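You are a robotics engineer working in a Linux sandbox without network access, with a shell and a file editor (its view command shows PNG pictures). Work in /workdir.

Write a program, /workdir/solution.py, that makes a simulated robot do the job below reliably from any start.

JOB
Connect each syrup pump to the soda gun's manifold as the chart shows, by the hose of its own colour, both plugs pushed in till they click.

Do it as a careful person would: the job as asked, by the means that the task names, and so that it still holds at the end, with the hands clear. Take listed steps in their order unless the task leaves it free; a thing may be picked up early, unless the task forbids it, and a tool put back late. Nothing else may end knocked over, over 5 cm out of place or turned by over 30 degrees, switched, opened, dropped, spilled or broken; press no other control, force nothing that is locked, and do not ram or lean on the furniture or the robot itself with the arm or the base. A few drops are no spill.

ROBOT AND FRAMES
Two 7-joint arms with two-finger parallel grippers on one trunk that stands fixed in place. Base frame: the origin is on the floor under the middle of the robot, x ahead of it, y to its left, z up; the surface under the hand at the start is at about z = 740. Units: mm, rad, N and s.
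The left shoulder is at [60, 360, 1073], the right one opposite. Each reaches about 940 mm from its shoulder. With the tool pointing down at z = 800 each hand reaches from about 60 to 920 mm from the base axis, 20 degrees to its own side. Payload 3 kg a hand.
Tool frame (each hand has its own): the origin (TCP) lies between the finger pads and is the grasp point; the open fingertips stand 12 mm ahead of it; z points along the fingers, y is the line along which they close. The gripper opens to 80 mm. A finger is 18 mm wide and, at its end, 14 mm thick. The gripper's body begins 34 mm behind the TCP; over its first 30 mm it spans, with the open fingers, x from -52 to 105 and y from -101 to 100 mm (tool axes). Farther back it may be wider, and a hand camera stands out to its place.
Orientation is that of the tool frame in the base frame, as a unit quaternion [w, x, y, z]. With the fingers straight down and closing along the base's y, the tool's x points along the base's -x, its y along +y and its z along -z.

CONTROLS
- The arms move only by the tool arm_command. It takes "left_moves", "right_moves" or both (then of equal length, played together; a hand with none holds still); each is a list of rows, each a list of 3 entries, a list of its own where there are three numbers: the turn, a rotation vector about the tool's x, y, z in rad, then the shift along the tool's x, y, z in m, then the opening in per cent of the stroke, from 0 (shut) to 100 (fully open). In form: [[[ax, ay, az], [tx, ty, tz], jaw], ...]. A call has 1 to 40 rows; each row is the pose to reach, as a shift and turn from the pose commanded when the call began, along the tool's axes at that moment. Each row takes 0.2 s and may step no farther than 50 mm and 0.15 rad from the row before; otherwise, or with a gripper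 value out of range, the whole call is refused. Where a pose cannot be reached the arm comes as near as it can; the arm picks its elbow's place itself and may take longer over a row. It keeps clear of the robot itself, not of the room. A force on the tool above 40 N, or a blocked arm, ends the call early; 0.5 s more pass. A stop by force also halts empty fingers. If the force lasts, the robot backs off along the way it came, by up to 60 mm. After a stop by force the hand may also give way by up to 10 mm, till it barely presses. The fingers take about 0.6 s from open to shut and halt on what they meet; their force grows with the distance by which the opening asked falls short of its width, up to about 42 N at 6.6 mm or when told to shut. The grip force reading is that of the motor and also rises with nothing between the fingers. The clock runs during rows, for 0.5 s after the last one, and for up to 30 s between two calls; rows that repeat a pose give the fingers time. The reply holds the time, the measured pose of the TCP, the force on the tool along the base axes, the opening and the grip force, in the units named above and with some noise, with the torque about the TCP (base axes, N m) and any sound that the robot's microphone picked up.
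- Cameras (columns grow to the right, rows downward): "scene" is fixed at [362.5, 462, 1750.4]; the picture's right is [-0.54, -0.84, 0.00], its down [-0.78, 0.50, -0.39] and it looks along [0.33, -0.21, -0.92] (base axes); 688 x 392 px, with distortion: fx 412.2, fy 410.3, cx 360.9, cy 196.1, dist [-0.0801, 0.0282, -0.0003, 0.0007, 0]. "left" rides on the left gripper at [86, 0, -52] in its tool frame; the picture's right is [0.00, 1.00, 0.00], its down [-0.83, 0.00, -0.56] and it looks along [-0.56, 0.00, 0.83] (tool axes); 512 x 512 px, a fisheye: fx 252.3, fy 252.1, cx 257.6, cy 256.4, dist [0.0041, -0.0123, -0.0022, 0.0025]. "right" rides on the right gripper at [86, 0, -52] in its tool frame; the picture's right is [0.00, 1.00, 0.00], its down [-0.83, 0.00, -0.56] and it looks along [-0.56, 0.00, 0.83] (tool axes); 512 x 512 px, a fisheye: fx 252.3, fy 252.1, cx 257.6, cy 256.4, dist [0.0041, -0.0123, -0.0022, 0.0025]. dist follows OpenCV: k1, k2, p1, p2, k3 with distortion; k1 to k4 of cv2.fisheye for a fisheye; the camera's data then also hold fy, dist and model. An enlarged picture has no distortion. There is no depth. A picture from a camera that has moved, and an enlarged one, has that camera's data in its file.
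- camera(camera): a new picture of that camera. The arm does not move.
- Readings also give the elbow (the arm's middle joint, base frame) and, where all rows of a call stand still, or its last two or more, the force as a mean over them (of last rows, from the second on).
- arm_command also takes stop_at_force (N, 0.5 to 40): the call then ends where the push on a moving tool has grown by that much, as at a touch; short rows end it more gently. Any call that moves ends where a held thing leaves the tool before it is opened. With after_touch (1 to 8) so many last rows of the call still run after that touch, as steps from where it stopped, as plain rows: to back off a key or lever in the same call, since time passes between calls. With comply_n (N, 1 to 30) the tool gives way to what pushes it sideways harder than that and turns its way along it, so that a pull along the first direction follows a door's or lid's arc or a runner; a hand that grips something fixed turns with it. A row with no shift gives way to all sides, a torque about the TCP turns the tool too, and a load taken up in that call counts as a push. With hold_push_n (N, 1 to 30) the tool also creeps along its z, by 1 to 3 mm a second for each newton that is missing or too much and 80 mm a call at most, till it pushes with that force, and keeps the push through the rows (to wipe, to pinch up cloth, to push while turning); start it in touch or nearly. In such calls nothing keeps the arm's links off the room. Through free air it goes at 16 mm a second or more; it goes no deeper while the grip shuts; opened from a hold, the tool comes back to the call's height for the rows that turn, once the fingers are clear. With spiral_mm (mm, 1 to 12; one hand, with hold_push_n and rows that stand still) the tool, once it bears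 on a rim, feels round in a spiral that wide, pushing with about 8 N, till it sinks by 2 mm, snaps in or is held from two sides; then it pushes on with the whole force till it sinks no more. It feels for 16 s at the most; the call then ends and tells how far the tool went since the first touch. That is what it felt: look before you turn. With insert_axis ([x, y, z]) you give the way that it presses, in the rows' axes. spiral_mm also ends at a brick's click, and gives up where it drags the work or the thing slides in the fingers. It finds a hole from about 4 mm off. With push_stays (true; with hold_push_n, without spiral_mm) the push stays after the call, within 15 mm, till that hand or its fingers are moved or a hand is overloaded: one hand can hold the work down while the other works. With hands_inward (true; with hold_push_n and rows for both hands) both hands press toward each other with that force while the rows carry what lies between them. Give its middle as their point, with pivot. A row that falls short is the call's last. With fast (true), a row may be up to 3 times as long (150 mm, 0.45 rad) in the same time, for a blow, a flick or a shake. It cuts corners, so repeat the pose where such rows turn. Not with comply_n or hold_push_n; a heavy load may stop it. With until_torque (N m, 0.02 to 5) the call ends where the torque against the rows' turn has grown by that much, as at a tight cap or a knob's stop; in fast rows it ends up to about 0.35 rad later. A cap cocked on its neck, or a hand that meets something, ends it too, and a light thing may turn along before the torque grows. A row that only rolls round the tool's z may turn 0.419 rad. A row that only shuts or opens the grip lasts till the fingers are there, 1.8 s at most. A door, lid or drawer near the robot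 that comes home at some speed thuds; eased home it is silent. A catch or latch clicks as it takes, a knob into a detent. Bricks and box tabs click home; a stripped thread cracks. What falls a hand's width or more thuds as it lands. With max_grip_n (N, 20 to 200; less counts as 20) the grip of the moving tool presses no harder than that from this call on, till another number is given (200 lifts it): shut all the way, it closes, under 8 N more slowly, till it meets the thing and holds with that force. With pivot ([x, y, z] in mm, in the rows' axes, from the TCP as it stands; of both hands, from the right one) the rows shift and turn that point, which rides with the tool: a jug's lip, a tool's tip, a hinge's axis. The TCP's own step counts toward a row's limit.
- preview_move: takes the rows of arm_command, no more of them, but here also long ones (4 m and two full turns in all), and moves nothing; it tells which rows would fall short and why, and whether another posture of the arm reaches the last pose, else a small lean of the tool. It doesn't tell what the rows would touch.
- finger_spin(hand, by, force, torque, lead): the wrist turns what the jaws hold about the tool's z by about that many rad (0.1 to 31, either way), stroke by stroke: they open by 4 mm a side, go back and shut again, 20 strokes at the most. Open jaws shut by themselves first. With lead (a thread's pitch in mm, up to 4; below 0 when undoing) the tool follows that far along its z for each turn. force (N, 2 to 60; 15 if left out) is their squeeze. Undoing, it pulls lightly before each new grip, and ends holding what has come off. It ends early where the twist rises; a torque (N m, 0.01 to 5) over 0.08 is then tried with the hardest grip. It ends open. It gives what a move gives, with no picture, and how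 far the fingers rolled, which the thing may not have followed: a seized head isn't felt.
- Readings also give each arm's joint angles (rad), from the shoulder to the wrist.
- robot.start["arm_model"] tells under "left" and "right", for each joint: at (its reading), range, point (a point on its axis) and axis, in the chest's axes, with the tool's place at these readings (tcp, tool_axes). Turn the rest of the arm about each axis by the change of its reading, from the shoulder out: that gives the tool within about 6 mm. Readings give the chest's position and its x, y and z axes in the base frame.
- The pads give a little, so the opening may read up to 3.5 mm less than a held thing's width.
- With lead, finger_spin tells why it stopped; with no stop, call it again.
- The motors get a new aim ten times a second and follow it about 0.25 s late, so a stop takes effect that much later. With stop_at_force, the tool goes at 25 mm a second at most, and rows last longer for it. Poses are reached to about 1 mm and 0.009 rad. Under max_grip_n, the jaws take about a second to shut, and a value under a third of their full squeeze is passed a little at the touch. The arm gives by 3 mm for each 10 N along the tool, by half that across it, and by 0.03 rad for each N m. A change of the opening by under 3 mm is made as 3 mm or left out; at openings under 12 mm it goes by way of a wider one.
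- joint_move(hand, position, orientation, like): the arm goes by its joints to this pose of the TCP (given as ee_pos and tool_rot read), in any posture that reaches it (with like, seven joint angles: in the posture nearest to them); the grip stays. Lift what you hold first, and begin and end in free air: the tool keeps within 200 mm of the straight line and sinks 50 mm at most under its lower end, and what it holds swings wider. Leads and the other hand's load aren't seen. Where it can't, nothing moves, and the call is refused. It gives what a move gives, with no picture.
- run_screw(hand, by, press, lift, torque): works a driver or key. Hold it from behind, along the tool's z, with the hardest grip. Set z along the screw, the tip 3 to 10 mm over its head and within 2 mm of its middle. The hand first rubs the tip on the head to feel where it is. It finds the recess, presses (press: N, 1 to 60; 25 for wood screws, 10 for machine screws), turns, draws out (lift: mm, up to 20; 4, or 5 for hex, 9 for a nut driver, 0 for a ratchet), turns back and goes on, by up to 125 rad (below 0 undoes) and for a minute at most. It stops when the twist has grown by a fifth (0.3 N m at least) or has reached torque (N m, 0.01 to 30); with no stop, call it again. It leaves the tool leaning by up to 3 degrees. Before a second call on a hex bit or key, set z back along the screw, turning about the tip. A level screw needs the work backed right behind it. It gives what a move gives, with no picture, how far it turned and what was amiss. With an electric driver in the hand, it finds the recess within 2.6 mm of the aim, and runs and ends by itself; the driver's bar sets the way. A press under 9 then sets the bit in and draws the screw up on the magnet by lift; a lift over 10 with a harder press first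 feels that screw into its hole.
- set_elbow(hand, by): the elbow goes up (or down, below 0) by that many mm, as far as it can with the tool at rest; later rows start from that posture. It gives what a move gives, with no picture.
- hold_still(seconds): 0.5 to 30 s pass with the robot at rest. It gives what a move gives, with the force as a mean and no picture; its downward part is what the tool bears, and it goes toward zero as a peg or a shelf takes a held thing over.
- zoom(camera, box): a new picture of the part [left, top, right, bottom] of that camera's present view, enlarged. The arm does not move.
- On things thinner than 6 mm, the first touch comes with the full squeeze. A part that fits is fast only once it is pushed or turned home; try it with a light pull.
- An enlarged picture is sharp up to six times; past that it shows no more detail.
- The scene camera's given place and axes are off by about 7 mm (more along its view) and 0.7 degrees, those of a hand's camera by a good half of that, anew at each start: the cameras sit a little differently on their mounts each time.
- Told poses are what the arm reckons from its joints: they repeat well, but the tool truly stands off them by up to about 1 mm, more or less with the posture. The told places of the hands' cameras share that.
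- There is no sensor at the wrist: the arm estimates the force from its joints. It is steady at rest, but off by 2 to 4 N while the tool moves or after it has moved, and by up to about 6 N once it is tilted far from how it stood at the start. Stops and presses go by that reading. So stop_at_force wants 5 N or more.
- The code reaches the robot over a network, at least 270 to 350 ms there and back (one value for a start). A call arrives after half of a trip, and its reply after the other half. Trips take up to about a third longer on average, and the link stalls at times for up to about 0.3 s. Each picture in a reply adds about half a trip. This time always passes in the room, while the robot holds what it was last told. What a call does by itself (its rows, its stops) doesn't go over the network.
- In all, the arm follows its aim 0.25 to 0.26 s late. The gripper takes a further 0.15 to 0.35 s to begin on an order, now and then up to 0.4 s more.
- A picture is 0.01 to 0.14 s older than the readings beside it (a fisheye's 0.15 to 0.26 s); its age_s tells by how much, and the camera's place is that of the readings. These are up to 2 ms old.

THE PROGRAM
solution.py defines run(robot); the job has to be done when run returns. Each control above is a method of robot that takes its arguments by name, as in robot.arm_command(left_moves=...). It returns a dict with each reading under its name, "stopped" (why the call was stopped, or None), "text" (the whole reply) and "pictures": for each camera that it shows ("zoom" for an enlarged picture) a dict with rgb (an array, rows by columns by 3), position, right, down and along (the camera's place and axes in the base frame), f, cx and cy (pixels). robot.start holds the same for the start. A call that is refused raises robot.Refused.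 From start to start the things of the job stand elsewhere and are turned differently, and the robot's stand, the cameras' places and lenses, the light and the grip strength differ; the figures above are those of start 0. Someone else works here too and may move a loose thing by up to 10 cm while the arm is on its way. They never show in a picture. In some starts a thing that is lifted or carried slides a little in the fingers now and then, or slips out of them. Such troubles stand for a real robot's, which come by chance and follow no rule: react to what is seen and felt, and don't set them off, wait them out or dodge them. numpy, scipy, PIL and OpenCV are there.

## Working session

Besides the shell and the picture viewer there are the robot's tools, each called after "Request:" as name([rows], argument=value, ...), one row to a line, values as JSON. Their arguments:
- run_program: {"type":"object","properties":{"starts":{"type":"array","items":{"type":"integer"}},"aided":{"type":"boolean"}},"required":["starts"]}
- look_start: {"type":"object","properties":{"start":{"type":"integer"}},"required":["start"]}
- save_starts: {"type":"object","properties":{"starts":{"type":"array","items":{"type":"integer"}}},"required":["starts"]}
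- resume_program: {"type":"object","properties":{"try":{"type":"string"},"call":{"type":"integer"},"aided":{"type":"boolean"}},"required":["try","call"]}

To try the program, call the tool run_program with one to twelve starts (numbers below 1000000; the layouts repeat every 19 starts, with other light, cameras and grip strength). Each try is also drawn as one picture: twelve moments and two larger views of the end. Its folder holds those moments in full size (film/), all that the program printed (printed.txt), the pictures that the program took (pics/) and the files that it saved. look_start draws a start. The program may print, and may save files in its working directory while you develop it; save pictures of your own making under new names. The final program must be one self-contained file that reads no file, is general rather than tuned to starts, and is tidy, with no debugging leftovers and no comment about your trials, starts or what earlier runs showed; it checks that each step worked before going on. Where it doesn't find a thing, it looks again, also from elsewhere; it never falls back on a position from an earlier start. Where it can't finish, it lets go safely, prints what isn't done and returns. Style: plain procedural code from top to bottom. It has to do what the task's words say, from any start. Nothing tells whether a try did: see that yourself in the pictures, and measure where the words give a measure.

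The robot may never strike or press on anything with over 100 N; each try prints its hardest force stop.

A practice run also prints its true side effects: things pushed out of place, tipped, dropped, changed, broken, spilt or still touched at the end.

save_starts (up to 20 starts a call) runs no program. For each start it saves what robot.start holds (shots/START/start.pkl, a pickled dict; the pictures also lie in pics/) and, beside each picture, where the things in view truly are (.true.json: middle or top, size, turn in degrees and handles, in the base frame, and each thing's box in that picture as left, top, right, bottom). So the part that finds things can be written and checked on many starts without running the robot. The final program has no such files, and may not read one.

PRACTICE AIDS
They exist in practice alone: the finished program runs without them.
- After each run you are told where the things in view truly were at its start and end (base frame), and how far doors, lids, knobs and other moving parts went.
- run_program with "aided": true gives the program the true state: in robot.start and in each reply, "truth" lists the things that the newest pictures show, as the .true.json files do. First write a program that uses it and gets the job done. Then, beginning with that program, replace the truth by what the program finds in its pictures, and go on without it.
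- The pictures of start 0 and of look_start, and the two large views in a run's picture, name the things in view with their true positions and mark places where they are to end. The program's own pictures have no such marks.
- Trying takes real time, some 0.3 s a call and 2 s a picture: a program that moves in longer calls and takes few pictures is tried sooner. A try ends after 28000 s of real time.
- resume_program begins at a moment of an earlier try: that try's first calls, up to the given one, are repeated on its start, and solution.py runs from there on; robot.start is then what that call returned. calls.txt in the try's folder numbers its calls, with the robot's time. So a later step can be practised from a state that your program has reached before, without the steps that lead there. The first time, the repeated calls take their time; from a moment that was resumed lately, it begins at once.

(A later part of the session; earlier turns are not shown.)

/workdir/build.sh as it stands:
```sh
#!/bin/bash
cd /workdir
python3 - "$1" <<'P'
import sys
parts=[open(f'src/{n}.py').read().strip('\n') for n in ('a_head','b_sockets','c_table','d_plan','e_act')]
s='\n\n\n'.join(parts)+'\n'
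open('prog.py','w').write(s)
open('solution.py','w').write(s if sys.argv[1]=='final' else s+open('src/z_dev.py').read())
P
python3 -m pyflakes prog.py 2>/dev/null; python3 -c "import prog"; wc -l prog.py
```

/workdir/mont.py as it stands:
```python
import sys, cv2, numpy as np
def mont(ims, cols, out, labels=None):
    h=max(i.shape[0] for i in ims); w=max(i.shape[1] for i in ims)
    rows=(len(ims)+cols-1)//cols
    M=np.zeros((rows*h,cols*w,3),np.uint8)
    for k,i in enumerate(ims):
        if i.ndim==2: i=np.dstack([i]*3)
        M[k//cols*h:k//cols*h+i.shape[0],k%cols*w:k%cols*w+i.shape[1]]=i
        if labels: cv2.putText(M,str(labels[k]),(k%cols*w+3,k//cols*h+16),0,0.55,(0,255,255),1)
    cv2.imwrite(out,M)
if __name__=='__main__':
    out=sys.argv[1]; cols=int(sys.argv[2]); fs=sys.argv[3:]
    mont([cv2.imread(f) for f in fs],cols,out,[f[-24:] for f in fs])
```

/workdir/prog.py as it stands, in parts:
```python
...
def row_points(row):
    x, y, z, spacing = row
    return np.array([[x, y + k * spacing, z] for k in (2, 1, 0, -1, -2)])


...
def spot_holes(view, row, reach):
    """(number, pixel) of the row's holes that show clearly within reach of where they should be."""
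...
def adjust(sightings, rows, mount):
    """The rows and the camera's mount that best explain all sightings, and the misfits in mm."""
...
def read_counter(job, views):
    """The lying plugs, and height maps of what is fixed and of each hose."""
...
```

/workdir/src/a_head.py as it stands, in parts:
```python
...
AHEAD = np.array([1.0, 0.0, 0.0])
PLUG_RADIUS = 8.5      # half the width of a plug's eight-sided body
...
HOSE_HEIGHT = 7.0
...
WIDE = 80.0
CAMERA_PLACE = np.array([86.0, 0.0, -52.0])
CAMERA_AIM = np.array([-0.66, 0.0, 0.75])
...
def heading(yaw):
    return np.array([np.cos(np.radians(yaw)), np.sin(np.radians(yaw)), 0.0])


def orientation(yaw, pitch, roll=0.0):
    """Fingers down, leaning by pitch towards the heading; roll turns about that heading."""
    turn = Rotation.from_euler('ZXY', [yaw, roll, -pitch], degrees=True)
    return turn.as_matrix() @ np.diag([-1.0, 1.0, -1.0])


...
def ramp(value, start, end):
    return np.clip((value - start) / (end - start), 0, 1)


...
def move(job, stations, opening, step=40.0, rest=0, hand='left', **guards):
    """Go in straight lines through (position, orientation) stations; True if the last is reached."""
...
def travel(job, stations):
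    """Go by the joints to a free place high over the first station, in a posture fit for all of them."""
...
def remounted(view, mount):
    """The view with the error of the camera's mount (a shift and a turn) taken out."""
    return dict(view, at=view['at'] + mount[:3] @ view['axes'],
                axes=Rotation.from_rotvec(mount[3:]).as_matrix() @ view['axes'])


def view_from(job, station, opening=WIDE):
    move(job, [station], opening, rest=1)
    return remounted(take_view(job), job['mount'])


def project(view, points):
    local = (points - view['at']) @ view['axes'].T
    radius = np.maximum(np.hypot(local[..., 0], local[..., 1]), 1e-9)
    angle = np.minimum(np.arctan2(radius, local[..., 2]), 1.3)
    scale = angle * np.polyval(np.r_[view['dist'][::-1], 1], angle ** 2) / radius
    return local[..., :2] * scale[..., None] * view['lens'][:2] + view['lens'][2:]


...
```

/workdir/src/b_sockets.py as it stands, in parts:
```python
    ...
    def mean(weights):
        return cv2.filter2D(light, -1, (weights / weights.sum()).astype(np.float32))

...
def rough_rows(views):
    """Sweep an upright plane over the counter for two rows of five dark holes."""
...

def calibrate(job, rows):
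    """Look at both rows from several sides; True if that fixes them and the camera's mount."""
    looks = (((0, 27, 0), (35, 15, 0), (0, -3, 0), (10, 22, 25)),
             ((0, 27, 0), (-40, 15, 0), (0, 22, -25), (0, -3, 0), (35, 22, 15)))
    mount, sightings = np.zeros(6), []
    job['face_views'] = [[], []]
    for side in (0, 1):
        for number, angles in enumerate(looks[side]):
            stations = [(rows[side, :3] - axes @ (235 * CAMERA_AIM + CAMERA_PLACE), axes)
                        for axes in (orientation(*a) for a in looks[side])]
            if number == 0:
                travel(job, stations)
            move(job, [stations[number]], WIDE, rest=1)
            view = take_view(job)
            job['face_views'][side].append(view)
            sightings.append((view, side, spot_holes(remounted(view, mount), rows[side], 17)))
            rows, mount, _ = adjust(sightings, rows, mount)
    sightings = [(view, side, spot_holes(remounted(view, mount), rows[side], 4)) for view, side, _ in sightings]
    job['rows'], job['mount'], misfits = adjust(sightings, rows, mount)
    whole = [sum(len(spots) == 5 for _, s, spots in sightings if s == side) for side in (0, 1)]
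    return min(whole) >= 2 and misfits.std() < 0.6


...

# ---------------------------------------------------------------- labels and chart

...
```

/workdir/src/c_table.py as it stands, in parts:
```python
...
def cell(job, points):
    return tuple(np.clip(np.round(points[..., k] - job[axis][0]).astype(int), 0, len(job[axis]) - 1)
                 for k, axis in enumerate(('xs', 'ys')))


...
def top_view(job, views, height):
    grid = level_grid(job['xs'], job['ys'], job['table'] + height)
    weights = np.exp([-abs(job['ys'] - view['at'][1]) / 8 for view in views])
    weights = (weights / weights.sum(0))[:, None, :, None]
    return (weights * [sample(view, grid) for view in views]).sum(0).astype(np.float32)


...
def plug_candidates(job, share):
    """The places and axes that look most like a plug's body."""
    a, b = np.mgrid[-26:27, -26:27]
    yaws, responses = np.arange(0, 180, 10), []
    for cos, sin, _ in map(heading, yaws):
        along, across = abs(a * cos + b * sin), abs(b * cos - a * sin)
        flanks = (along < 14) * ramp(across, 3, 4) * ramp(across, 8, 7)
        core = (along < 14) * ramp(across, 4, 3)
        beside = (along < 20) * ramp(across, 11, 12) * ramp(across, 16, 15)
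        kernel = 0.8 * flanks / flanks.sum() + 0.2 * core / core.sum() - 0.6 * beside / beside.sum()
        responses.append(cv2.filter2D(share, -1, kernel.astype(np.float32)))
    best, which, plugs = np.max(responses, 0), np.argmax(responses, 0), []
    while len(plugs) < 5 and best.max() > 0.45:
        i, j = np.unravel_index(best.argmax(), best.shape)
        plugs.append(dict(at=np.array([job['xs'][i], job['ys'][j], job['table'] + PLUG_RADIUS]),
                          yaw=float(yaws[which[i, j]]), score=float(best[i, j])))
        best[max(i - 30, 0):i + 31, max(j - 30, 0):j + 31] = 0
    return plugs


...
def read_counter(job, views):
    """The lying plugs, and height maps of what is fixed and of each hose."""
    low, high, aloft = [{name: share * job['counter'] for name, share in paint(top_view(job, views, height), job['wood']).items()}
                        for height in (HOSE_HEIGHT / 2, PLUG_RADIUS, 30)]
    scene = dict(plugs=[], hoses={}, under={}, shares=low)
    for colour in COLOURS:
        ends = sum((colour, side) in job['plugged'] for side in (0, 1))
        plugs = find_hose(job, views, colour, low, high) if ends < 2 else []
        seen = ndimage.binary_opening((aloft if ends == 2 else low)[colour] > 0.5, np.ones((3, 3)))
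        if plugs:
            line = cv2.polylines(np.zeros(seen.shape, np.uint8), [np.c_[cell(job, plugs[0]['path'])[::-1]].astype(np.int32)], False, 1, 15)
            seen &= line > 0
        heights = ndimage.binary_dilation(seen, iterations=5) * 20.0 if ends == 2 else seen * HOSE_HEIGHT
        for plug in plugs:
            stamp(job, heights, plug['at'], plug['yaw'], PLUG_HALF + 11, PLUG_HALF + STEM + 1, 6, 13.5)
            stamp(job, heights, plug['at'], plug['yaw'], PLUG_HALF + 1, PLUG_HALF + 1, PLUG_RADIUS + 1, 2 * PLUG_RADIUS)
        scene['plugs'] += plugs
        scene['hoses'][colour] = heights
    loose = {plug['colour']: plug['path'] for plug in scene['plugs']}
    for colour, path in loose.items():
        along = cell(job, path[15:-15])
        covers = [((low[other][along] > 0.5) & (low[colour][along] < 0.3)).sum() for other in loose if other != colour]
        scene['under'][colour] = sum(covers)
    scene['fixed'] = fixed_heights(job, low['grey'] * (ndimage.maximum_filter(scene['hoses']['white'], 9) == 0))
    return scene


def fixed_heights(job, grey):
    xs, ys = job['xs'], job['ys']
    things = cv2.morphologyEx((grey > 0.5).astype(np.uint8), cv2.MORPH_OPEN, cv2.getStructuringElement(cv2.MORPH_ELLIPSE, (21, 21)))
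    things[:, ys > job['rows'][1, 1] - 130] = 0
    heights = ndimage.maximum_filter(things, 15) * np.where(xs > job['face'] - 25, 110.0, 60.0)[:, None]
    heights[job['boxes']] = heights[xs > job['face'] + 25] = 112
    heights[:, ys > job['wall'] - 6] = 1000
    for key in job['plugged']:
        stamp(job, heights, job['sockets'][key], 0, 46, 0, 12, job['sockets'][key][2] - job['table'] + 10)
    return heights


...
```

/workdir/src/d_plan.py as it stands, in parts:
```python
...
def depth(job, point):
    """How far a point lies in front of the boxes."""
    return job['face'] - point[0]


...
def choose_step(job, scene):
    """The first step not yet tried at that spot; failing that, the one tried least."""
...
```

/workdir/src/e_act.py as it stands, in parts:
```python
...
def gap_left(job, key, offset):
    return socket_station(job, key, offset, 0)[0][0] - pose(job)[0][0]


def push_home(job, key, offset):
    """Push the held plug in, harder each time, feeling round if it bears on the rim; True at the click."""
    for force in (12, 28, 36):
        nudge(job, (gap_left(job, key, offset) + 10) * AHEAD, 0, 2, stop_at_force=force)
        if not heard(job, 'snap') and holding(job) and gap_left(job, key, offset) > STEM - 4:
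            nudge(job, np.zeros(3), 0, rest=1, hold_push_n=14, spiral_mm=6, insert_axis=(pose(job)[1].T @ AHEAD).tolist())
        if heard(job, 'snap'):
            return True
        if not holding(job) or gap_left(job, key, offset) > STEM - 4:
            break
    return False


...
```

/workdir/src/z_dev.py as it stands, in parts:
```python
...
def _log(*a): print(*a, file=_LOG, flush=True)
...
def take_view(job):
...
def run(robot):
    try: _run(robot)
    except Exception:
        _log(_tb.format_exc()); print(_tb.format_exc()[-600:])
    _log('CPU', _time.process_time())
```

View /workdir/runs/010_start3/film.png

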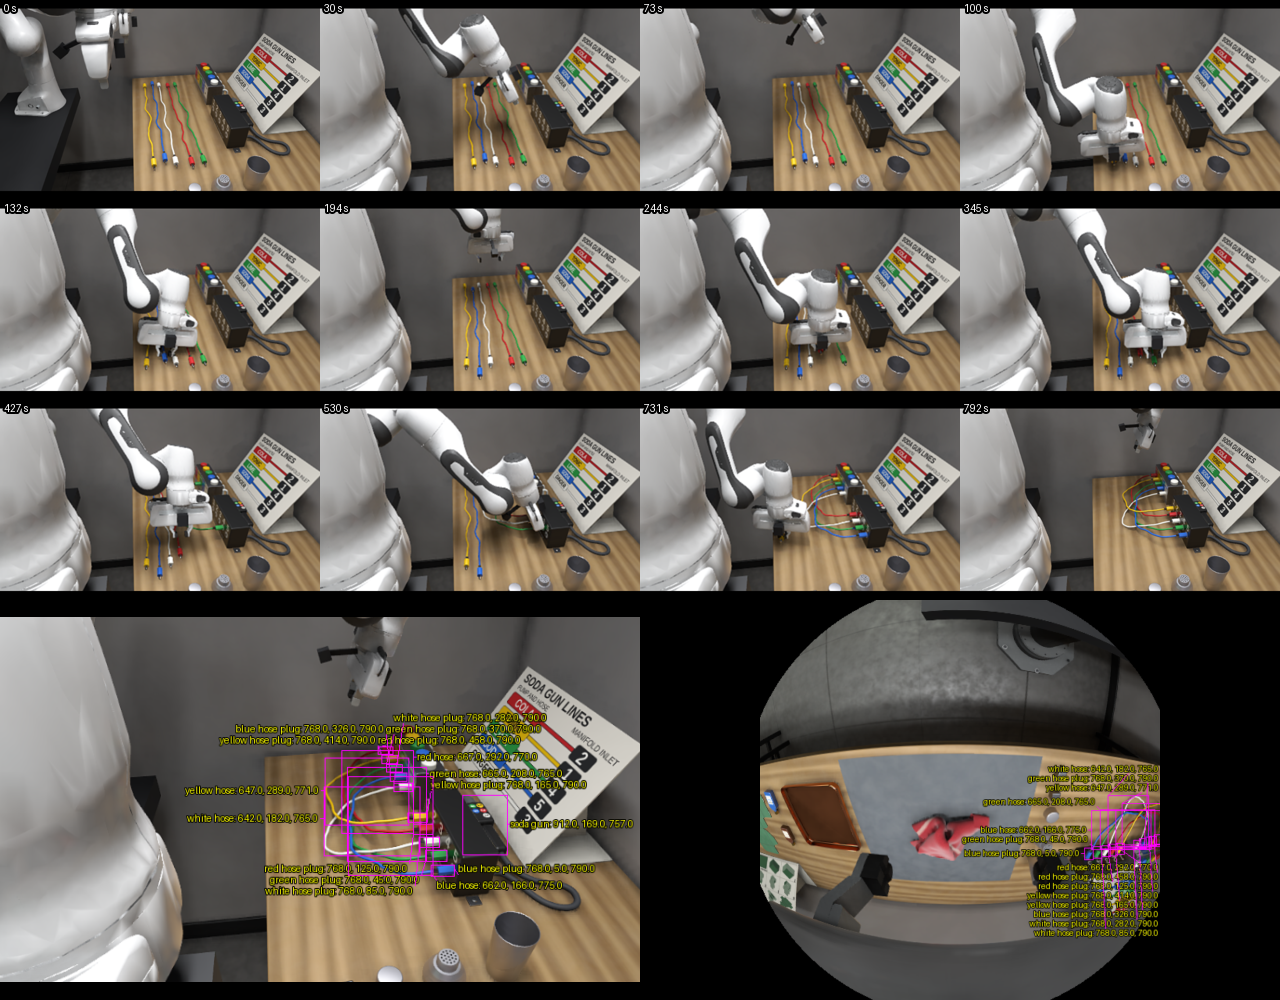

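```bash
cd /workdir; sed -n 1,32p runs/010_start3/log.txt | cut -c1-170; grep -n 'STEP' runs/010_start3/log.txt | sed -n '8,10p'
```

```text
   1 arm_c  t 2.7 [441.9, 423.4, 1023.0] F [0.2, 0.5, -0.5] o 80.0 elb 344 
   2 arm_c  t 4.1 [441.4, 369.9, 1022.6] F [-0.3, 1.5, -0.5] o 80.0 elb 340 
   3 joint  t 7.0 [450.1, 320.7, 959.9] F [-0.5, -2.2, -0.2] o 80.0 elb 167 
   4 arm_c  t 8.2 [449.8, 319.5, 960.3] F [0.0, -2.1, 0.0] o 80.0 elb 167 
   6 arm_c  t 10.8 [450.4, 129.1, 959.7] F [0.1, -1.0, 0.4] o 80.0 elb 142 
   8 joint  t 15.6 [662.0, 364.2, 930.3] F [2.0, -0.3, 1.3] o 80.0 elb 331 
   9 arm_c  t 17.2 [662.0, 365.0, 867.1] F [1.8, -1.6, 0.7] o 80.0 elb 338 
   11 arm_c  t 19.8 [699.5, 310.4, 891.1] F [0.7, 0.2, -1.0] o 80.0 elb 229 
   13 arm_c  t 22.6 [715.7, 370.2, 916.7] F [1.4, 0.4, -0.7] o 80.0 elb 295 
   15 arm_c  t 25.2 [676.2, 311.9, 869.6] F [0.0, -2.2, 0.2] o 80.0 elb 171 
   17 arm_c  t 27.2 [670.1, 311.5, 929.6] F [0.3, -2.3, -1.6] o 80.0 elb 184 
   18 joint  t 29.8 [661.6, 81.2, 930.1] F [-0.1, -2.1, 1.3] o 80.0 elb 250 
   19 arm_c  t 31.2 [662.5, 82.9, 869.2] F [1.2, -1.0, 0.1] o 80.0 elb 230 
   21 arm_c  t 34.1 [703.4, 147.3, 891.8] F [0.8, -1.4, -1.1] o 80.0 elb 342 
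   23 arm_c  t 37.3 [668.3, 122.2, 869.5] F [0.8, -0.5, 2.5] o 80.0 elb 356 
   25 arm_c  t 39.9 [716.5, 84.1, 916.2] F [-0.4, -1.3, -1.2] o 80.0 elb 271 
   27 arm_c  t 42.8 [702.2, 0.8, 875.7] F [1.6, -0.5, 0.5] o 80.0 elb 173 
ROWS [[778.9, 368.8, 789.3, 43.2], [779.1, 83.9, 789.2, 39.3]] mount [0.699, 0.075, -0.253, -0.003, -0.005, 0.0]
   29 arm_c  t 45.1 [668.5, 1.2, 929.1] F [0.7, -0.9, -0.4] o 80.0 elb 183 
   30 joint  t 47.8 [658.9, 58.9, 980.4] F [1.7, -0.5, -2.3] o 80.0 elb 252 
   31 arm_c  t 49.0 [659.0, 59.2, 979.9] F [1.7, -0.2, -2.3] o 80.0 elb 252 
   33 arm_c  t 52.3 [659.7, 368.7, 979.8] F [-0.1, -0.3, 0.3] o 80.0 elb 348 
COUNTER front 447.0 wall 558.0 wood [0.18, -0.27]
SCENE r0(151,438,93,0.90) r1(138,-61,-87,0.83) y0(268,449,91,0.91) y1(263,-50,-89,0.80) g0(113,440,91,0.85) g1(97,-58,-86,0.81) b0(228,467,91,0.88) b1(224,-31,-90,0.84) w
   35 joint  t 58.7 [668.8, 302.7, 930.1] F [0.9, -1.2, -0.4] o 80.0 elb 333 
   36 arm_c  t 60.9 [709.1, 303.7, 769.0] F [2.1, -1.0, -0.6] o 0.0 elb 318 
   37 arm_c [6] t 65.7 [708.9, 303.1, 754.1] F [1.4, -0.6, -1.0] o 0.0 elb 318 ["stopped in row 20 (left hand): the force on the tool changed by as much as was asked; the
   38 arm_c  t 66.9 [708.8, 303.1, 823.4] F [0.4, -1.9, -1.4] o 0.0 elb 320 
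TABLE 739.7455072606381
   39 arm_c  t 68.5 [668.7, 303.5, 929.5] F [0.1, -1.1, -1.1] o 0.0 elb 330 
   40 joint  t 72.6 [649.4, 246.4, 1059.6] F [0.5, -2.5, 0.1] o 0.0 elb 178 
   41 arm_c  t 73.8 [649.1, 246.3, 1059.6] F [0.2, -2.4, 0.0] o 79.4 elb 177 
178:STEP 8 connect g1(129,-58,-93,0.79) []
198:STEP 9 connect g0(124,442,72,0.86) []
218:STEP 10 connect r1(169,-16,-93,0.80) []
```

```bash
cd /workdir; awk '/STEP 9 /,/STEP 10 /' runs/010_start3/log.txt | cut -c1-200; awk '/STEP 18 /,/CPU/' runs/010_start3/log.txt | cut -c1-200; cat p1.py | head -120
```

```text
STEP 9 connect g0(124,442,72,0.86) []
   192 joint  t 382.4 [653.4, 367.8, 929.8] F [0.9, -1.2, 0.2] o 80.0 elb 252 
   193 arm_c  t 384.1 [653.0, 438.7, 834.6] F [1.2, -2.3, -1.2] o 25.5 elb 261 
   hover g0(125,443,72,0.87) [-0.4, 1.3, 0.0]
   195 arm_c [12] t 387.8 [653.4, 439.5, 775.1] F [1.8, -0.5, -0.5] o 25.5 elb 257 
   196 arm_c [8] t 390.7 [653.1, 439.6, 755.4] F [1.5, -0.8, 1.4] o 25.5 elb 260 
   197 arm_c  t 392.4 [653.2, 439.5, 755.4] F [1.8, -0.3, 0.9] o 15.8 elb 259 
   offset [-0.9, 0.0, 7.9]
   198 arm_c  t 397.4 [736.3, 368.6, 796.0] F [-1.1, -0.4, -0.8] o 15.8 elb 366 
   200 arm_c [12] t 401.5 [756.1, 369.4, 796.6] F [0.5, 1.5, 0.5] o 15.8 elb 366 ["stopped in row 14 (left hand): the force on the tool changed by as much as was asked; the commanded pose now lies on 
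   201 arm_c [28] t 404.0 [760.8, 369.7, 796.5] F [-4.9, 1.4, 2.7] o 15.6 elb 366 ['heard: snap', "stopped in row 8 (left hand): the force on the tool changed by as much as was asked; the commanded po
   push True gap 0.1
   202 arm_c  t 406.2 [760.8, 369.7, 796.4] F [-0.5, 0.1, 0.2] o 23.6 elb 366 
   203 arm_c  t 408.0 [690.9, 368.4, 915.3] F [-0.8, 0.0, 0.7] o 23.6 elb 364 
  => OK
   204 arm_c  t 409.2 [668.6, 367.9, 929.9] F [-0.9, 0.1, 0.5] o 23.6 elb 364 
   205 joint  t 412.2 [659.1, 368.1, 980.0] F [-0.8, -1.4, -0.1] o 23.6 elb 331 
   206 arm_c  t 414.0 [659.2, 369.1, 979.8] F [-0.5, -1.4, -0.3] o 80.0 elb 331 
   208 arm_c  t 417.3 [657.9, 58.3, 979.1] F [-0.9, -2.2, -0.4] o 80.0 elb 240 
SCENE r0(214,479,102,0.89) r1(169,-16,-93,0.80) y0(268,450,91,0.93) y1(287,-49,-95,0.81) b0(229,408,89,0.89) b1(247,-89,-97,0.82) w0(192,449,91,0.91) w1(208,-51,-93,0.87) {'w': 41}
STEP 10 connect r1(169,-16,-93,0.80) []
STEP 18 connect y1(278,57,-101,0.86) []
   354 joint  t 753.5 [501.0, 60.3, 929.8] F [1.7, -0.2, -0.5] o 79.6 elb 294 
   355 arm_c  t 755.1 [501.9, 60.2, 834.7] F [1.5, -1.3, 1.1] o 24.9 elb 255 
   hover y1(281,54,-100,0.76) [-3.0, -3.4, 0.0]
   357 arm_c [12] t 758.9 [498.5, 57.3, 775.3] F [0.4, -0.2, 0.8] o 24.9 elb 238 
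   358 arm_c [8] t 761.7 [498.5, 57.4, 755.6] F [0.4, 0.2, 0.3] o 24.9 elb 234 
   359 arm_c  t 763.4 [498.4, 57.5, 755.5] F [0.3, 0.1, 0.3] o 15.6 elb 234 
   offset [-1.1, 0.0, 8.1]
   360 arm_c  t 769.3 [737.2, 161.9, 796.6] F [-1.2, -1.6, 0.1] o 15.8 elb 168 
   362 arm_c [12] t 773.6 [761.6, 165.1, 796.6] F [0.2, 0.6, 0.2] o 15.6 elb 172 ["stopped in row 15 (left hand): the force on the tool changed by as much as was asked; the commanded pose now lies on 
   363 arm_c [28] t 775.5 [766.1, 165.1, 796.8] F [-16.8, 2.6, 4.0] o 15.6 elb 172 ['heard: snap']
   push True gap -5.3
   364 arm_c  t 777.8 [766.2, 165.1, 796.8] F [-1.2, -4.1, 0.3] o 23.6 elb 173 
   365 arm_c  t 779.8 [699.2, 163.7, 916.0] F [-1.5, -1.5, 0.4] o 23.6 elb 184 
  => OK
   366 arm_c  t 781.1 [669.6, 163.6, 929.9] F [-0.2, -0.7, -0.6] o 23.6 elb 192 
   367 joint  t 783.8 [658.9, 59.2, 979.4] F [0.4, -1.4, -1.4] o 23.6 elb 251 
   368 arm_c  t 785.6 [659.0, 58.4, 980.0] F [0.0, -0.8, -1.3] o 80.0 elb 250 
   370 arm_c  t 788.7 [658.9, 369.5, 979.4] F [-0.2, -1.8, -1.9] o 80.0 elb 348 
SCENE  {}
   372 arm_c  t 791.5 [659.0, 369.2, 979.4] F [-0.4, -1.7, -1.9] o 24.7 elb 347 
CPU 69.529935342
import numpy as np, cv2
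from scipy.spatial.transform import Rotation as Rot
from scipy.optimize import least_squares
TABLE=740.
def view_of(reply,name='left'):
    pic=reply['pictures'][name]
    return dict(rgb=np.asarray(pic['rgb']),at=np.array(pic['position'],float),axes=np.array([pic['right'],pic['down'],pic['along']],float),
                lens=(pic['f'],pic.get('fy',pic['f']),pic['cx'],pic['cy']),dist=np.array(pic['dist'],float))
def corrected(view,mount):
    return dict(view,at=view['at']+mount[:3]@view['axes'],axes=Rot.from_rotvec(mount[3:]).as_matrix()@view['axes'])
def project(view,P):
    c=(np.asarray(P,float)-view['at'])@view['axes'].T
    r=np.hypot(c[...,0],c[...,1]); th=np.minimum(np.arctan2(r,c[...,2]),1.3); k=view['dist']; t2=th*th
    s=th*(1+t2*(k[0]+t2*(k[1]+t2*(k[2]+t2*k[3]))))/np.maximum(r,1e-9)
    fx,fy,cx,cy=view['lens']
    return np.stack([cx+fx*s*c[...,0],cy+fy*s*c[...,1]],-1)
def sample(view,P):
    uv=project(view,P).astype(np.float32)
    return cv2.remap(view['rgb'].astype(np.float32),uv[...,0],uv[...,1],cv2.INTER_LINEAR)
def face_grid(x,ys,zs):
    Y,Z=np.meshgrid(ys,zs); return np.stack([np.full(Y.shape,x),Y,Z],-1)
def hole_response(img,res):
    v=np.log(img.max(-1)+12)
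    n=int(np.ceil(10/res)); g=np.arange(-n,n+1)*res; a,b=np.meshgrid(g,g); r=np.hypot(a,b)
    mean=lambda k:cv2.filter2D(v,-1,(k/k.sum()).astype(np.float32))
    ring=np.clip((r-5.5)/res+.5,0,1)*np.clip((9.5-r)/res+.5,0,1)
    arcs=[mean(ring*(m)) for m in (a>=abs(b),-a>=abs(b),b>=abs(a),-b>=abs(a))]
    disc=mean(np.clip((4.0-r)/res+.5,0,1))
    return np.min(arcs,0)-disc, np.mean(arcs,0)-disc
def find_rows(views):
    ys=np.arange(-200,760,2.); zs=np.arange(TABLE+42,TABLE+59,2.); xs=np.arange(540,900,5.)
    best=np.zeros((len(ys),)); arg=np.zeros((len(ys),3))
    for x in xs:
        G=face_grid(x,ys,zs)
        resp=np.mean([np.clip(cv2.dilate(hole_response(sample(v,G),2.)[0],np.ones((3,3))),0,.5) for v in views],0)
        for pitch in range(36,50,2):
            five=np.sort([np.roll(resp,k*pitch//2,1) for k in range(-2,3)],0)
            s=five.mean(0)/2+five[0]/2
            s=cv2.GaussianBlur(s,(0,0),1); top=s.max(0); better=top>best
            best[better]=top[better]; arg[better]=np.c_[np.full(len(ys),x),zs[s.argmax(0)],np.full(len(ys),pitch)][better]
    rows=[]
    for _ in range(3):
        j=best.argmax(); x,z,pitch=arg[j]
        rows.append((best[j],x,ys[j],z,pitch)); best[abs(ys-ys[j])<200]=0
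    return rows
def row_points(row):
    x,y,z,pitch=row
    return np.array([[x,y+k*pitch,z] for k in (2,1,0,-1,-2)])
def peak(a):
    i,j=np.unravel_index(np.argmax(a[1:-1,1:-1]),(a.shape[0]-2,a.shape[1]-2)); i+=1; j+=1
    sub=lambda l,m,r:np.clip((l-r)/min(2*(l-2*m+r),-1e-9),-1,1)
    return i+sub(*a[i-1:i+2,j]),j+sub(*a[i,j-1:j+2])
def spot_holes(view,row,reach):
    g=np.arange(-reach-10,reach+10.1,.5); found=[]
    P=row_points(row)
    maps=[hole_response(sample(view,face_grid(p[0],p[1]+g,p[2]+g)),.5) for p in P]
    total=sum(np.clip(m[0],0,.6) for m in maps)[20:-20,20:-20]
    i,j=np.clip(np.array(np.unravel_index(total.argmax(),total.shape))+20,6,len(g)-7)
    for k,(p,(low,mean)) in enumerate(zip(P,maps)):
        a,b=peak(mean[i-6:i+7,j-6:j+7]); a+=i-6; b+=j-6
        lo,me=low[int(round(a)),int(round(b))],mean[int(round(a)),int(round(b))]
        q=p+[0,g[0]+b*.5,g[0]+a*.5]; uv=project(view,q); ray=q-view['at']
        if lo>.15 and lo>.6*me and np.hypot(*(uv-view['lens'][2:]))<235 and ray[0]>.5*np.linalg.norm(ray):
            found.append((k,uv))
    return found
def adjust(sightings,rows,mount):
    start=np.r_[mount,np.ravel(rows)]
    def misfit(v):
        out=[v[:3]/6,v[3:6]/.012,(v[6:]-start[6:])/30]
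        for view,r,found in sightings:
            if found:
                P=row_points(v[6+4*r:10+4*r])[[k for k,_ in found]]
                e=project(corrected(view,v[:6]),P)-[uv for _,uv in found]
                out.append((e*np.linalg.norm(P-view['at'],axis=1)[:,None]/view['lens'][0]).ravel())
        return np.concatenate(out)
    fit=least_squares(misfit,start,loss='soft_l1',x_scale=[1,1,1,.005,.005,.005]+[1]*8)
    return fit.x[6:].reshape(2,4),fit.x[:6],fit.fun[14:]
```

```bash
cd /workdir; cat > ev.py <<'E'
import pickle, numpy as np
OFF={0:(0,0),1:(0,0),2:(-50,-50),3:(0,-50),4:(-100,0),5:(0,0),6:(-100,-50),7:(-50,50),8:(-100,-50),9:(-150,50),10:(-50,-50),11:(-100,0),12:(0,0),13:(0,-50),14:(-100,0),15:(-50,-50),16:(-100,50),17:(-50,0),18:(-50,-50)}
def load(run):
    out=[]
    with open(f'/workdir/runs/{run}/ev.pkl','rb') as f:
        while True:
            try: e=pickle.load(f)
            except EOFError: return out
            out.append(e)
def fl(v): return dict(v,rgb=v['rgb'].astype(np.float32))
def off(run): return np.array(OFF[int(run.split('start')[1])%19]+(0,),float)
def mkjob(e):
    import prog as P
    job=dict(e['state'],now=e['now'],steps=[])
    if 'xs' in job:
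        xs,ys=job['xs'],job['ys']
        job['boxes']=np.zeros((len(xs),len(ys)),bool)
        for x,y,_,sp in job['rows']: job['boxes'][np.ix_(xs>x-3,abs(ys-y)<2.5*sp+7)]=True
        job['counter']=(xs>job['front'])[:,None]&(xs<job['face']+25)[:,None]&(ys<job['wall']-5)&~job['boxes']
    return job
E
cat > u1.py <<'E'
import sys; from ev import *; import prog as P, cv2
from mont import mont
run=sys.argv[1]; E=load(run); o=off(run)
V=[fl(e['view']) for e in E if 'calibrate' in e['who']][-9:]
job=mkjob(E[-1]); rows,mount=job['rows'],job['mount']
sides=[0]*4+[1]*5
S=[(v,s,P.spot_holes(P.remounted(v,mount),rows[s],4)) for v,s in zip(V,sides)]
r,m,mis=P.adjust(S,rows,mount)
print(r.round(1),m.round(4),mis.std())
k=0
for v,s,sp in S:
    print(s,[n for n,_ in sp],mis[k:k+2*len(sp)].round(1)); k+=2*len(sp)
true=np.array([[780+o[0],420+o[1],790,44],[780+o[0],135+o[1],790,40]])
from scipy.optimize import least_squares
def f(x):
    out=[]
    for v,s,sp in S:
        if sp:
            p=P.row_points(true[s])[[n for n,_ in sp]]+[x[6],0,0]
            out.append(((P.project(P.remounted(v,x[:6]),p)-[q for _,q in sp])*np.linalg.norm(p-v['at'],axis=1)[:,None]/252).ravel())
    return np.concatenate(out)
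fit=least_squares(f,np.zeros(7),x_scale=[1,1,1,.005,.005,.005,1]); print(fit.x.round(4),fit.fun.std())
ims=[]
for v,s,sp in S:
    im=v['rgb'][:,:,::-1].astype(np.uint8).copy()
    for n,p in sp: cv2.circle(im,tuple(int(round(c)) for c in p),1,(0,0,255),-1)
    ims.append(im)
mont(ims,3,'v/a.png')
E
python3 u1.py 010_start3
```

```text
[[779.  368.8 789.3  43.2]
 [779.1  83.9 789.2  39.3]] [ 7.007e-01  7.580e-02 -2.508e-01 -2.500e-03 -5.100e-03  4.000e-04] 0.158378439336847
0 [0, 1, 2, 3, 4] [0.1 0.1 0.2 0.  0.3 0.  0.2 0.  0.1 0.1]
0 [0, 1, 2, 3, 4] [-0.1 -0.  -0.1  0.  -0.   0.1 -0.1 -0.  -0.3 -0.1]
0 [0, 1, 2, 3, 4] [-0.3 -0.1 -0.1 -0.  -0.2 -0.1  0.  -0.  -0.1 -0.2]
0 [0, 1, 2, 3, 4] [ 0.  -0.1  0.1  0.1  0.1 -0.   0.1 -0.  -0.  -0. ]
1 [0, 1, 2, 3, 4] [-0.2  0.2 -0.2  0.2 -0.1  0.2 -0.2  0.2 -0.2  0.1]
1 [0, 1, 2, 3, 4] [-0.1  0.2 -0.   0.1  0.   0.1  0.   0.   0.  -0.1]
1 [0, 1, 2, 3, 4] [0.  0.  0.1 0.1 0.1 0.2 0.1 0.3 0.1 0.2]
1 [0, 1, 2, 3, 4] [0.1 0.  0.2 0.  0.1 0.  0.2 0.  0.1 0. ]
1 [0, 1, 2, 3, 4] [ 0.1 -0.5  0.2 -0.4  0.1 -0.4 -0.1 -0.4 -0.2 -0.4]
[ 1.6598e+00  6.2400e-01 -4.8897e+00 -4.1000e-03 -5.3000e-03  3.0000e-04
 -7.2480e-01] 0.2772684839197337
```

View /workdir/v/a.png

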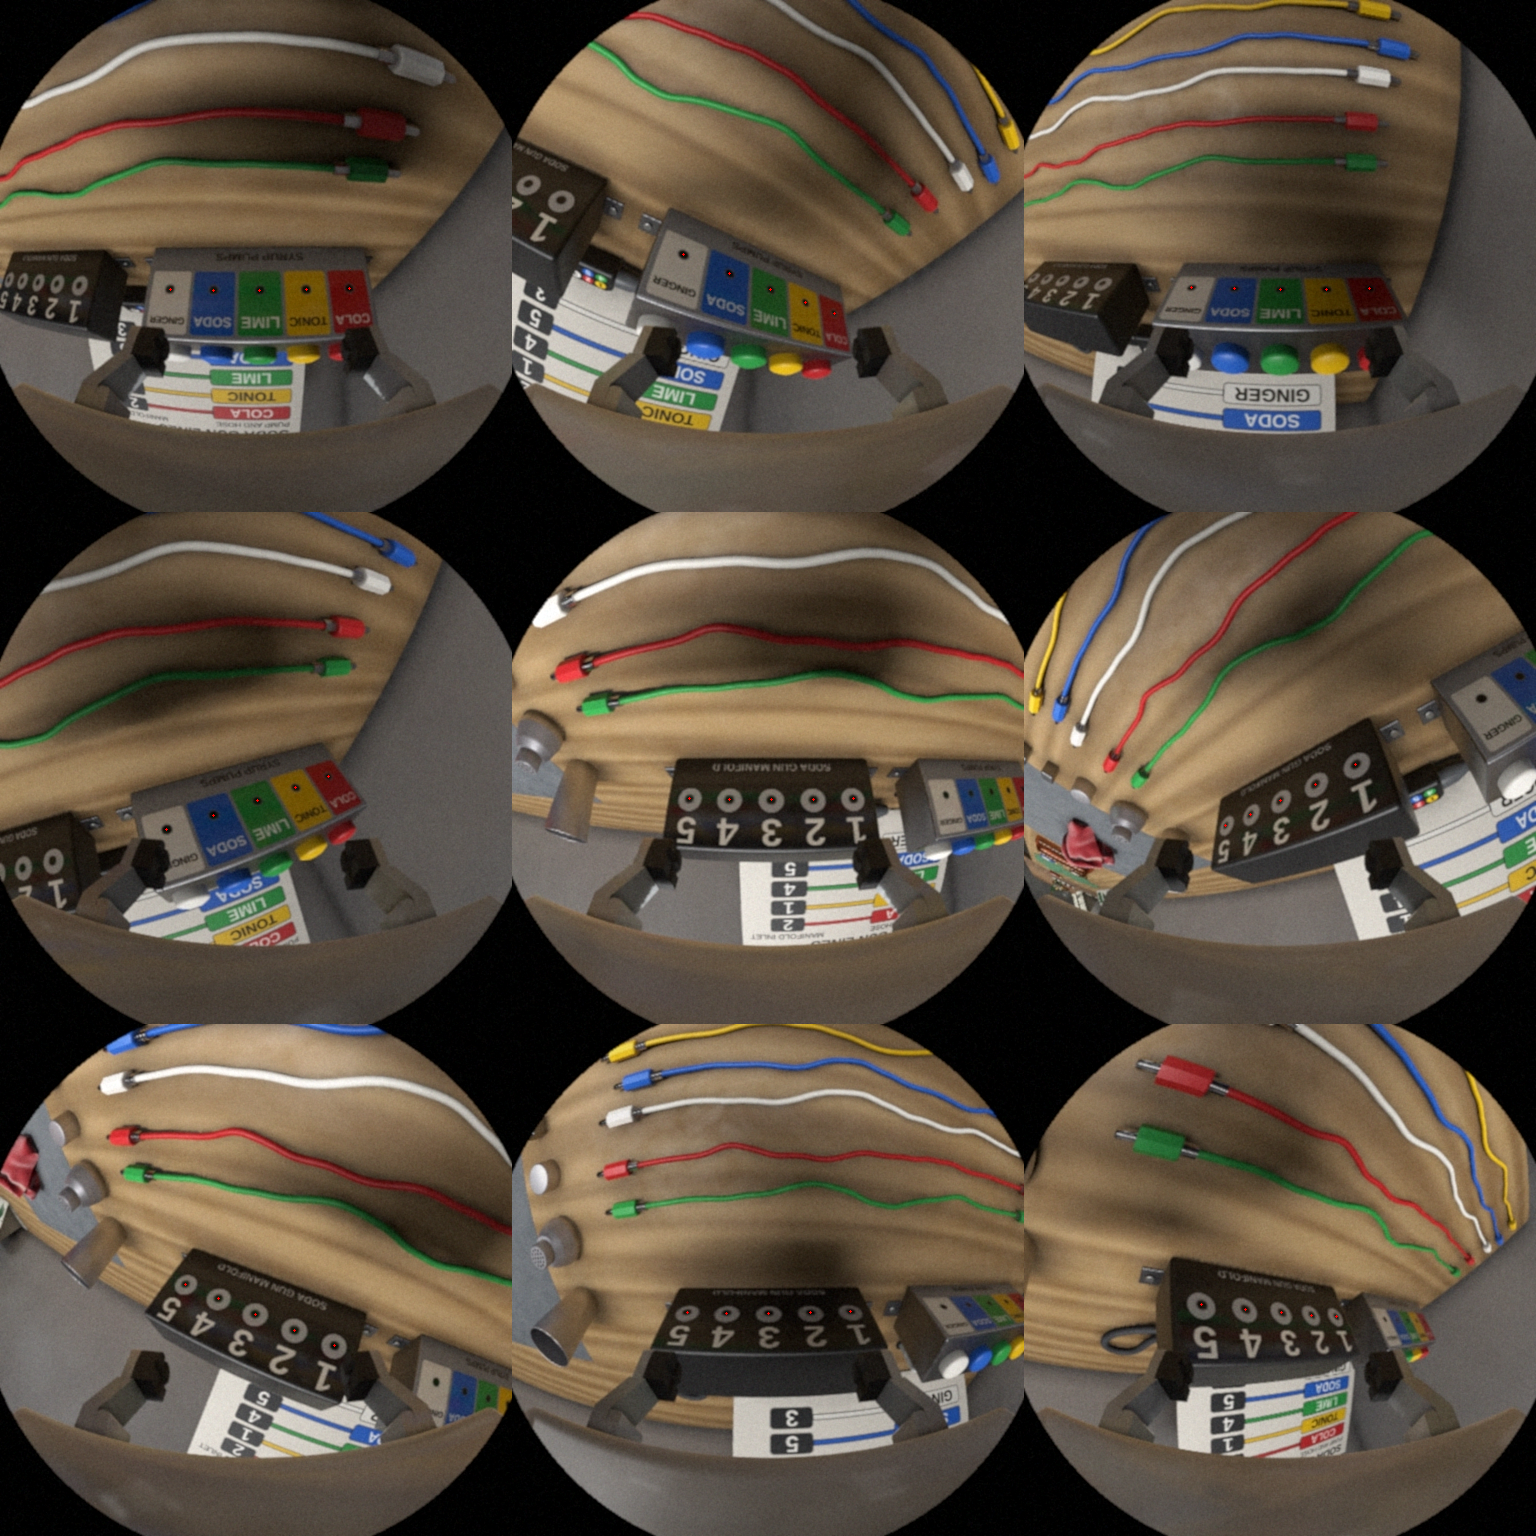

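```bash
cd /workdir; cat > u2.py <<'E'
import sys; from ev import *; import prog as P, cv2
run=sys.argv[1]; E=load(run); o=off(run)
V=[fl(e['view']) for e in E if 'find_sockets' in e['who']]
job=mkjob(E[-1]); rows,mount=job['rows'],job['mount']
for name,ids in (('all',range(11)),('near',range(2,11)),('few',[0,1,2,3,5,6,7,8,10]),('fewer',[0,1,3,5,7,8,10])):
    S=[(V[i],s,P.spot_holes(P.remounted(V[i],mount),rows[s],6)) for i in ids for s in (0,1)]
    r,m,mis=P.adjust(S,rows,mount)
    print(name,[len(s[2]) for s in S]); print((r-[[780+o[0],420+o[1],790,44],[780+o[0],135+o[1],790,40]]).round(2).tolist(),m.round(4).tolist(),mis.std().round(2))
E
python3 u2.py 010_start3
```

```text
all [5, 3, 4, 5, 5, 3, 5, 0, 5, 0, 5, 0, 3, 5, 0, 5, 0, 5, 0, 5, 0, 5]
[[-0.94, -1.15, -0.81, -0.06], [-0.91, -1.04, -0.74, -0.05]] [1.6295, -0.6102, -4.2221, -0.0016, -0.0015, -0.0005] 0.19
near [5, 3, 5, 0, 5, 0, 5, 0, 3, 5, 0, 5, 0, 5, 0, 5, 0, 5]
[[-1.08, -1.15, -0.7, -0.09], [-0.85, -1.04, -0.83, -0.04]] [1.2485, -0.34, -4.3006, -0.0029, -0.0031, -0.0004] 0.16
few [5, 3, 4, 5, 5, 3, 5, 0, 5, 0, 3, 5, 0, 5, 0, 5, 0, 5]
[[-1.1, -1.18, -0.68, -0.09], [-0.92, -0.96, -0.65, -0.05]] [1.6539, -0.5228, -4.292, -0.0017, -0.0016, -0.0004] 0.19
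fewer [5, 3, 4, 5, 5, 0, 5, 0, 0, 5, 0, 5, 0, 5]
[[-1.26, -1.17, -0.66, -0.11], [-0.88, -1.0, -0.63, -0.02]] [1.7171, -0.6313, -4.3403, -0.0015, -0.0013, -0.0003] 0.2
```

```bash
cd /workdir; ls -ld --time-style=full-iso runs/007_*/out.pkl runs/007_*/ | awk '{print $7,$9}'; df -h /workdir | tail -1; python3 - <<'E'
from ev import *; import prog as P, time, cProfile, pstats
E=load('010_start3')
ix=[i for i,e in enumerate(E) if 'overview' in e['who']]
job=mkjob(E[ix[3]]); V=[P.remounted(fl(E[i]['view']),job['mount']) for i in ix[2:4]]
pr=cProfile.Profile(); pr.enable(); sc=P.read_counter(job,V); st=P.choose_step(job,sc); pr.disable()
pstats.Stats(pr).sort_stats('cumtime').print_stats(16)
E
```

```text
08:07:21.559443061 runs/007_start0/
08:07:15.435443336 runs/007_start0/out.pkl
08:07:17.711443234 runs/007_start10/
08:07:12.039443488 runs/007_start10/out.pkl
08:07:05.955443762 runs/007_start13/
08:06:59.831444037 runs/007_start13/out.pkl
08:07:02.403443921 runs/007_start15/
08:06:56.655274421 runs/007_start15/out.pkl
08:07:04.399443831 runs/007_start18/
08:06:59.035444072 runs/007_start18/out.pkl
08:07:18.551443196 runs/007_start2/
08:07:12.827443453 runs/007_start2/out.pkl
08:07:17.239443255 runs/007_start4/
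08:07:11.711443503 runs/007_start4/out.pkl
08:07:05.099443800 runs/007_start6/
08:06:59.427444055 runs/007_start6/out.pkl
08:07:32.775442557 runs/007_start8/
08:07:26.231442851 runs/007_start8/out.pkl
08:07:31.815442600 runs/007_start9/
08:07:25.463442886 runs/007_start9/out.pkl
/dev/vda        252G  2.0G   80G   3% /
         55768 function calls (55696 primitive calls) in 4.198 seconds

   Ordered by: cumulative time
   List reduced from 344 to 16 due to restriction <16>

   ncalls  tottime  percall  cumtime  percall filename:lineno(function)
        1    0.012    0.012    4.145    4.145 /workdir/prog.py:624(read_counter)
        5    0.011    0.002    3.512    0.702 /workdir/prog.py:582(find_hose)
        5    0.018    0.004    2.287    0.457 /workdir/prog.py:509(plug_candidates)
       90    1.936    0.022    1.936    0.022 {filter2D}
        5    0.690    0.138    0.774    0.155 /workdir/prog.py:529(hose_paths)
       10    0.000    0.000    0.417    0.042 /workdir/prog.py:616(face_plug)
       10    0.023    0.002    0.416    0.042 /workdir/prog.py:556(fit_plug)
        3    0.039    0.013    0.391    0.130 /workdir/prog.py:475(top_view)
       16    0.002    0.000    0.353    0.022 /workdir/prog.py:222(sample)
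       16    0.279    0.017    0.314    0.020 /workdir/prog.py:214(project)
       45    0.228    0.005    0.228    0.005 {method 'argmax' of 'numpy.ndarray' objects}
      110    0.221    0.002    0.221    0.002 {matchTemplate}
       13    0.030    0.002    0.182    0.014 /workdir/prog.py:244(paint)
```

```bash
cd /workdir; python3 - <<'E'
import re
def sub(f,a,b):
    s=open(f).read(); assert s.count(a)==1,(f,a,s.count(a)); open(f,'w').write(s.replace(a,b))
s=open('src/b_sockets.py').read()
i=s.index('def calibrate'); j=s.index('# ---------------------------------------------------------------- labels and chart')
s=s[:i]+'''def calibrate(job, rows, views):
    """Look at both rows from several sides and distances; True if that fixes them and the camera's mount."""
    looks = (((235, 0, 27, 0), (300, 35, 15, 0), (235, 0, -3, 0), (235, 10, 22, 25)),
             ((235, 0, 27, 0), (300, -35, 15, 0), (235, 0, 22, -25), (260, 35, 22, 15)))
    mount, sightings = np.zeros(6), []
    job['face_views'] = [[], []]
    for side in (0, 1):
        for number in range(len(looks[side])):
            stations = [(rows[side, :3] - orientation(*angles) @ (distance * CAMERA_AIM + CAMERA_PLACE), orientation(*angles))
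                        for distance, *angles in looks[side]]
            if number == 0:
                travel(job, stations)
            move(job, [stations[number]], WIDE, rest=1)
            view = take_view(job)
            job['face_views'][side].append(view)
            sightings.append((view, side, spot_holes(remounted(view, mount), rows[side], 17)))
            rows, mount, _ = adjust(sightings, rows, mount)
    for reach in (9, 4):
        sightings = [(view, side, spot_holes(remounted(view, mount), rows[side], reach))
                     for view in views + sum(job['face_views'], []) for side in (0, 1)]
        rows, mount, misfits = adjust(sightings, rows, mount)
    job['rows'], job['mount'] = rows, mount
    whole = [sum(len(spots) == 5 for _, s, spots in sightings if s == side) for side in (0, 1)]
    return min(whole) >= 3 and misfits.std() < 0.6


def find_sockets(job):
    for x, y, z in ((450, 320, 960), (400, 260, 1020), (500, 380, 990)):
        stations = [(np.array([x, y - shift, z], float), orientation(0, 14)) for shift in (0, 190)]
        travel(job, stations)
        job['mount'] = np.zeros(6)
        views = [view_from(job, station) for station in stations]
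        rows = rough_rows(views)
        if rows is not None:
            job['face'], job['wall'] = rows[:, 0].min(), row_points(rows[0])[0, 1] + 100
            if calibrate(job, rows, views):
                job['face'] = job['rows'][:, 0].mean()
                return
    raise RuntimeError('the sockets were not found')


'''+s[j:]
open('src/b_sockets.py','w').write(s)
sub('src/c_table.py','''    a, b = np.mgrid[-26:27, -26:27]
''','''    a, b = np.mgrid[-26:27:2, -26:27:2]
    share = cv2.GaussianBlur(share, (0, 0), 0.6)[::2, ::2]
''')
sub('src/c_table.py',"np.array([job['xs'][i], job['ys'][j], job['table'] + PLUG_RADIUS])","np.array([job['xs'][2 * i], job['ys'][2 * j], job['table'] + PLUG_RADIUS])")
sub('src/c_table.py',"best[max(i - 30, 0):i + 31, max(j - 30, 0):j + 31] = 0","best[max(i - 15, 0):i + 16, max(j - 15, 0):j + 16] = 0")
sub('src/c_table.py',"for height in (HOSE_HEIGHT / 2, PLUG_RADIUS, 30)]","for height in (HOSE_HEIGHT / 2, PLUG_RADIUS, arch)]")
sub('src/c_table.py',"    low, high, aloft = [","    arch = HOSE_HEIGHT / 2 + (job['rows'][0, 2] - job['table'] - HOSE_HEIGHT / 2) * ramp(job['face'] - job['xs'], 190, 50)[:, None]\n    low, high, aloft = [")
sub('src/c_table.py',"ndimage.binary_dilation(seen, iterations=5) * 20.0 if","ndimage.binary_dilation(seen, iterations=3) * 20.0 if")
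sub('src/c_table.py',"""    things[:, ys > job['rows'][1, 1] - 130] = 0
    heights = ndimage.maximum_filter(things, 15) * np.where(xs > job['face'] - 25, 110.0, 60.0)[:, None]
    heights[job['boxes']] = heights[xs > job['face'] + 25] = 112
""","""    things[:, ys > job['rows'][1, 1] - 130] = 0
    heights = ndimage.maximum_filter(things, 15) * np.where(xs > job['face'] - 25, 110.0, 60.0)[:, None]
    heights[xs > job['face'] + 25] = np.where((ys < job['rows'][1, 1] - 108) & (ys > job['rows'][1, 1] - 215), 30, 112)
    heights[job['boxes']] = 112
""")
sub('src/e_act.py',"(gap_left(job, key, offset) + 10) * AHEAD","(gap_left(job, key, offset) + 14) * AHEAD")
sub('src/z_dev.py',"_log('CPU', _time.process_time())","import resource; _log('CPU', _time.process_time(), 'MB', resource.getrusage(resource.RUSAGE_SELF).ru_maxrss // 1024)")
E
./build.sh dev; cat > u3.py <<'E'
import sys; from ev import *; import prog as P, time, cv2, resource
from mont import mont
def surveys(E):
    ix=[i for i,e in enumerate(E) if 'overview' in e['who']]
    return [(ix[k],ix[k+1]) for k in range(2,len(ix)-1,2)]
def scene_of(E,pair):
    job=mkjob(E[pair[1]]); V=[P.remounted(fl(E[i]['view']),job['mount']) for i in pair]
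    return job,V,P.read_counter(job,V)
def draw(job,V,sc):
    im=P.top_view(job,V,3.5)[:,:,::-1].clip(0,255).astype(np.uint8).copy()
    H=np.max(list(sc['hoses'].values()),0)
    for M,c in ((sc['fixed']>0,(255,0,255)),(H>0,(255,255,0))):
        cs,_=cv2.findContours(M.astype(np.uint8),cv2.RETR_LIST,cv2.CHAIN_APPROX_NONE); cv2.drawContours(im,cs,-1,c,1)
    for p in sc['plugs']:
        a=P.cell(job,p['at']); b=P.cell(job,p['at']+40*P.heading(p['yaw']))
        cv2.line(im,(int(a[1]),int(a[0])),(int(b[1]),int(b[0])),(0,0,0),1)
    return im[::-1,::-1].copy()
if __name__=='__main__':
    E=load(sys.argv[1]); S=surveys(E); ims=[]; ids=eval(sys.argv[2]); print(len(S))
    for k in ids:
        t=time.time(); job,V,sc=scene_of(E,S[k]); 
        print(k,' '.join(f"{p['colour'][0]}{p['side']}({P.depth(job,p['at']):.0f},{p['at'][1]:.0f},{p['yaw']:.0f},{p['score']:.2f})" for p in sc['plugs']),round(time.time()-t,1))
        ims.append(draw(job,V,sc)[:400])
    mont(ims,2,'v/a.png',list(ids))
E
python3 u3.py 010_start3 "[0,8,11,15,16,18]"
```

```text
1116 prog.py
19
0 r0(151,438,91,0.92) r1(138,-61,-88,0.85) y0(268,450,90,0.92) y1(263,-50,-90,0.78) g0(113,440,92,0.84) g1(96,-58,-86,0.79) b0(228,467,90,0.89) b1(224,-32,-90,0.84) w0(195,448,92,0.91) w1(191,-53,-88,0.87) 2.1
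8 r0(214,479,102,0.90) r1(169,-16,-93,0.79) y0(268,450,91,0.92) y1(287,-49,-96,0.81) g0(124,442,72,0.86) b0(228,408,88,0.87) b1(247,-89,-97,0.83) w0(191,449,90,0.90) w1(208,-51,-94,0.87) 2.3
11 y0(268,450,90,0.93) y1(287,-49,-95,0.82) b0(229,408,89,0.89) b1(247,-89,-96,0.83) w0(191,449,89,0.90) w1(208,-51,-93,0.87) 1.6
15 y0(268,450,91,0.91) y1(287,-49,-95,0.82) 0.9
16 y1(295,55,-104,0.88) 0.8
18  0.5
```

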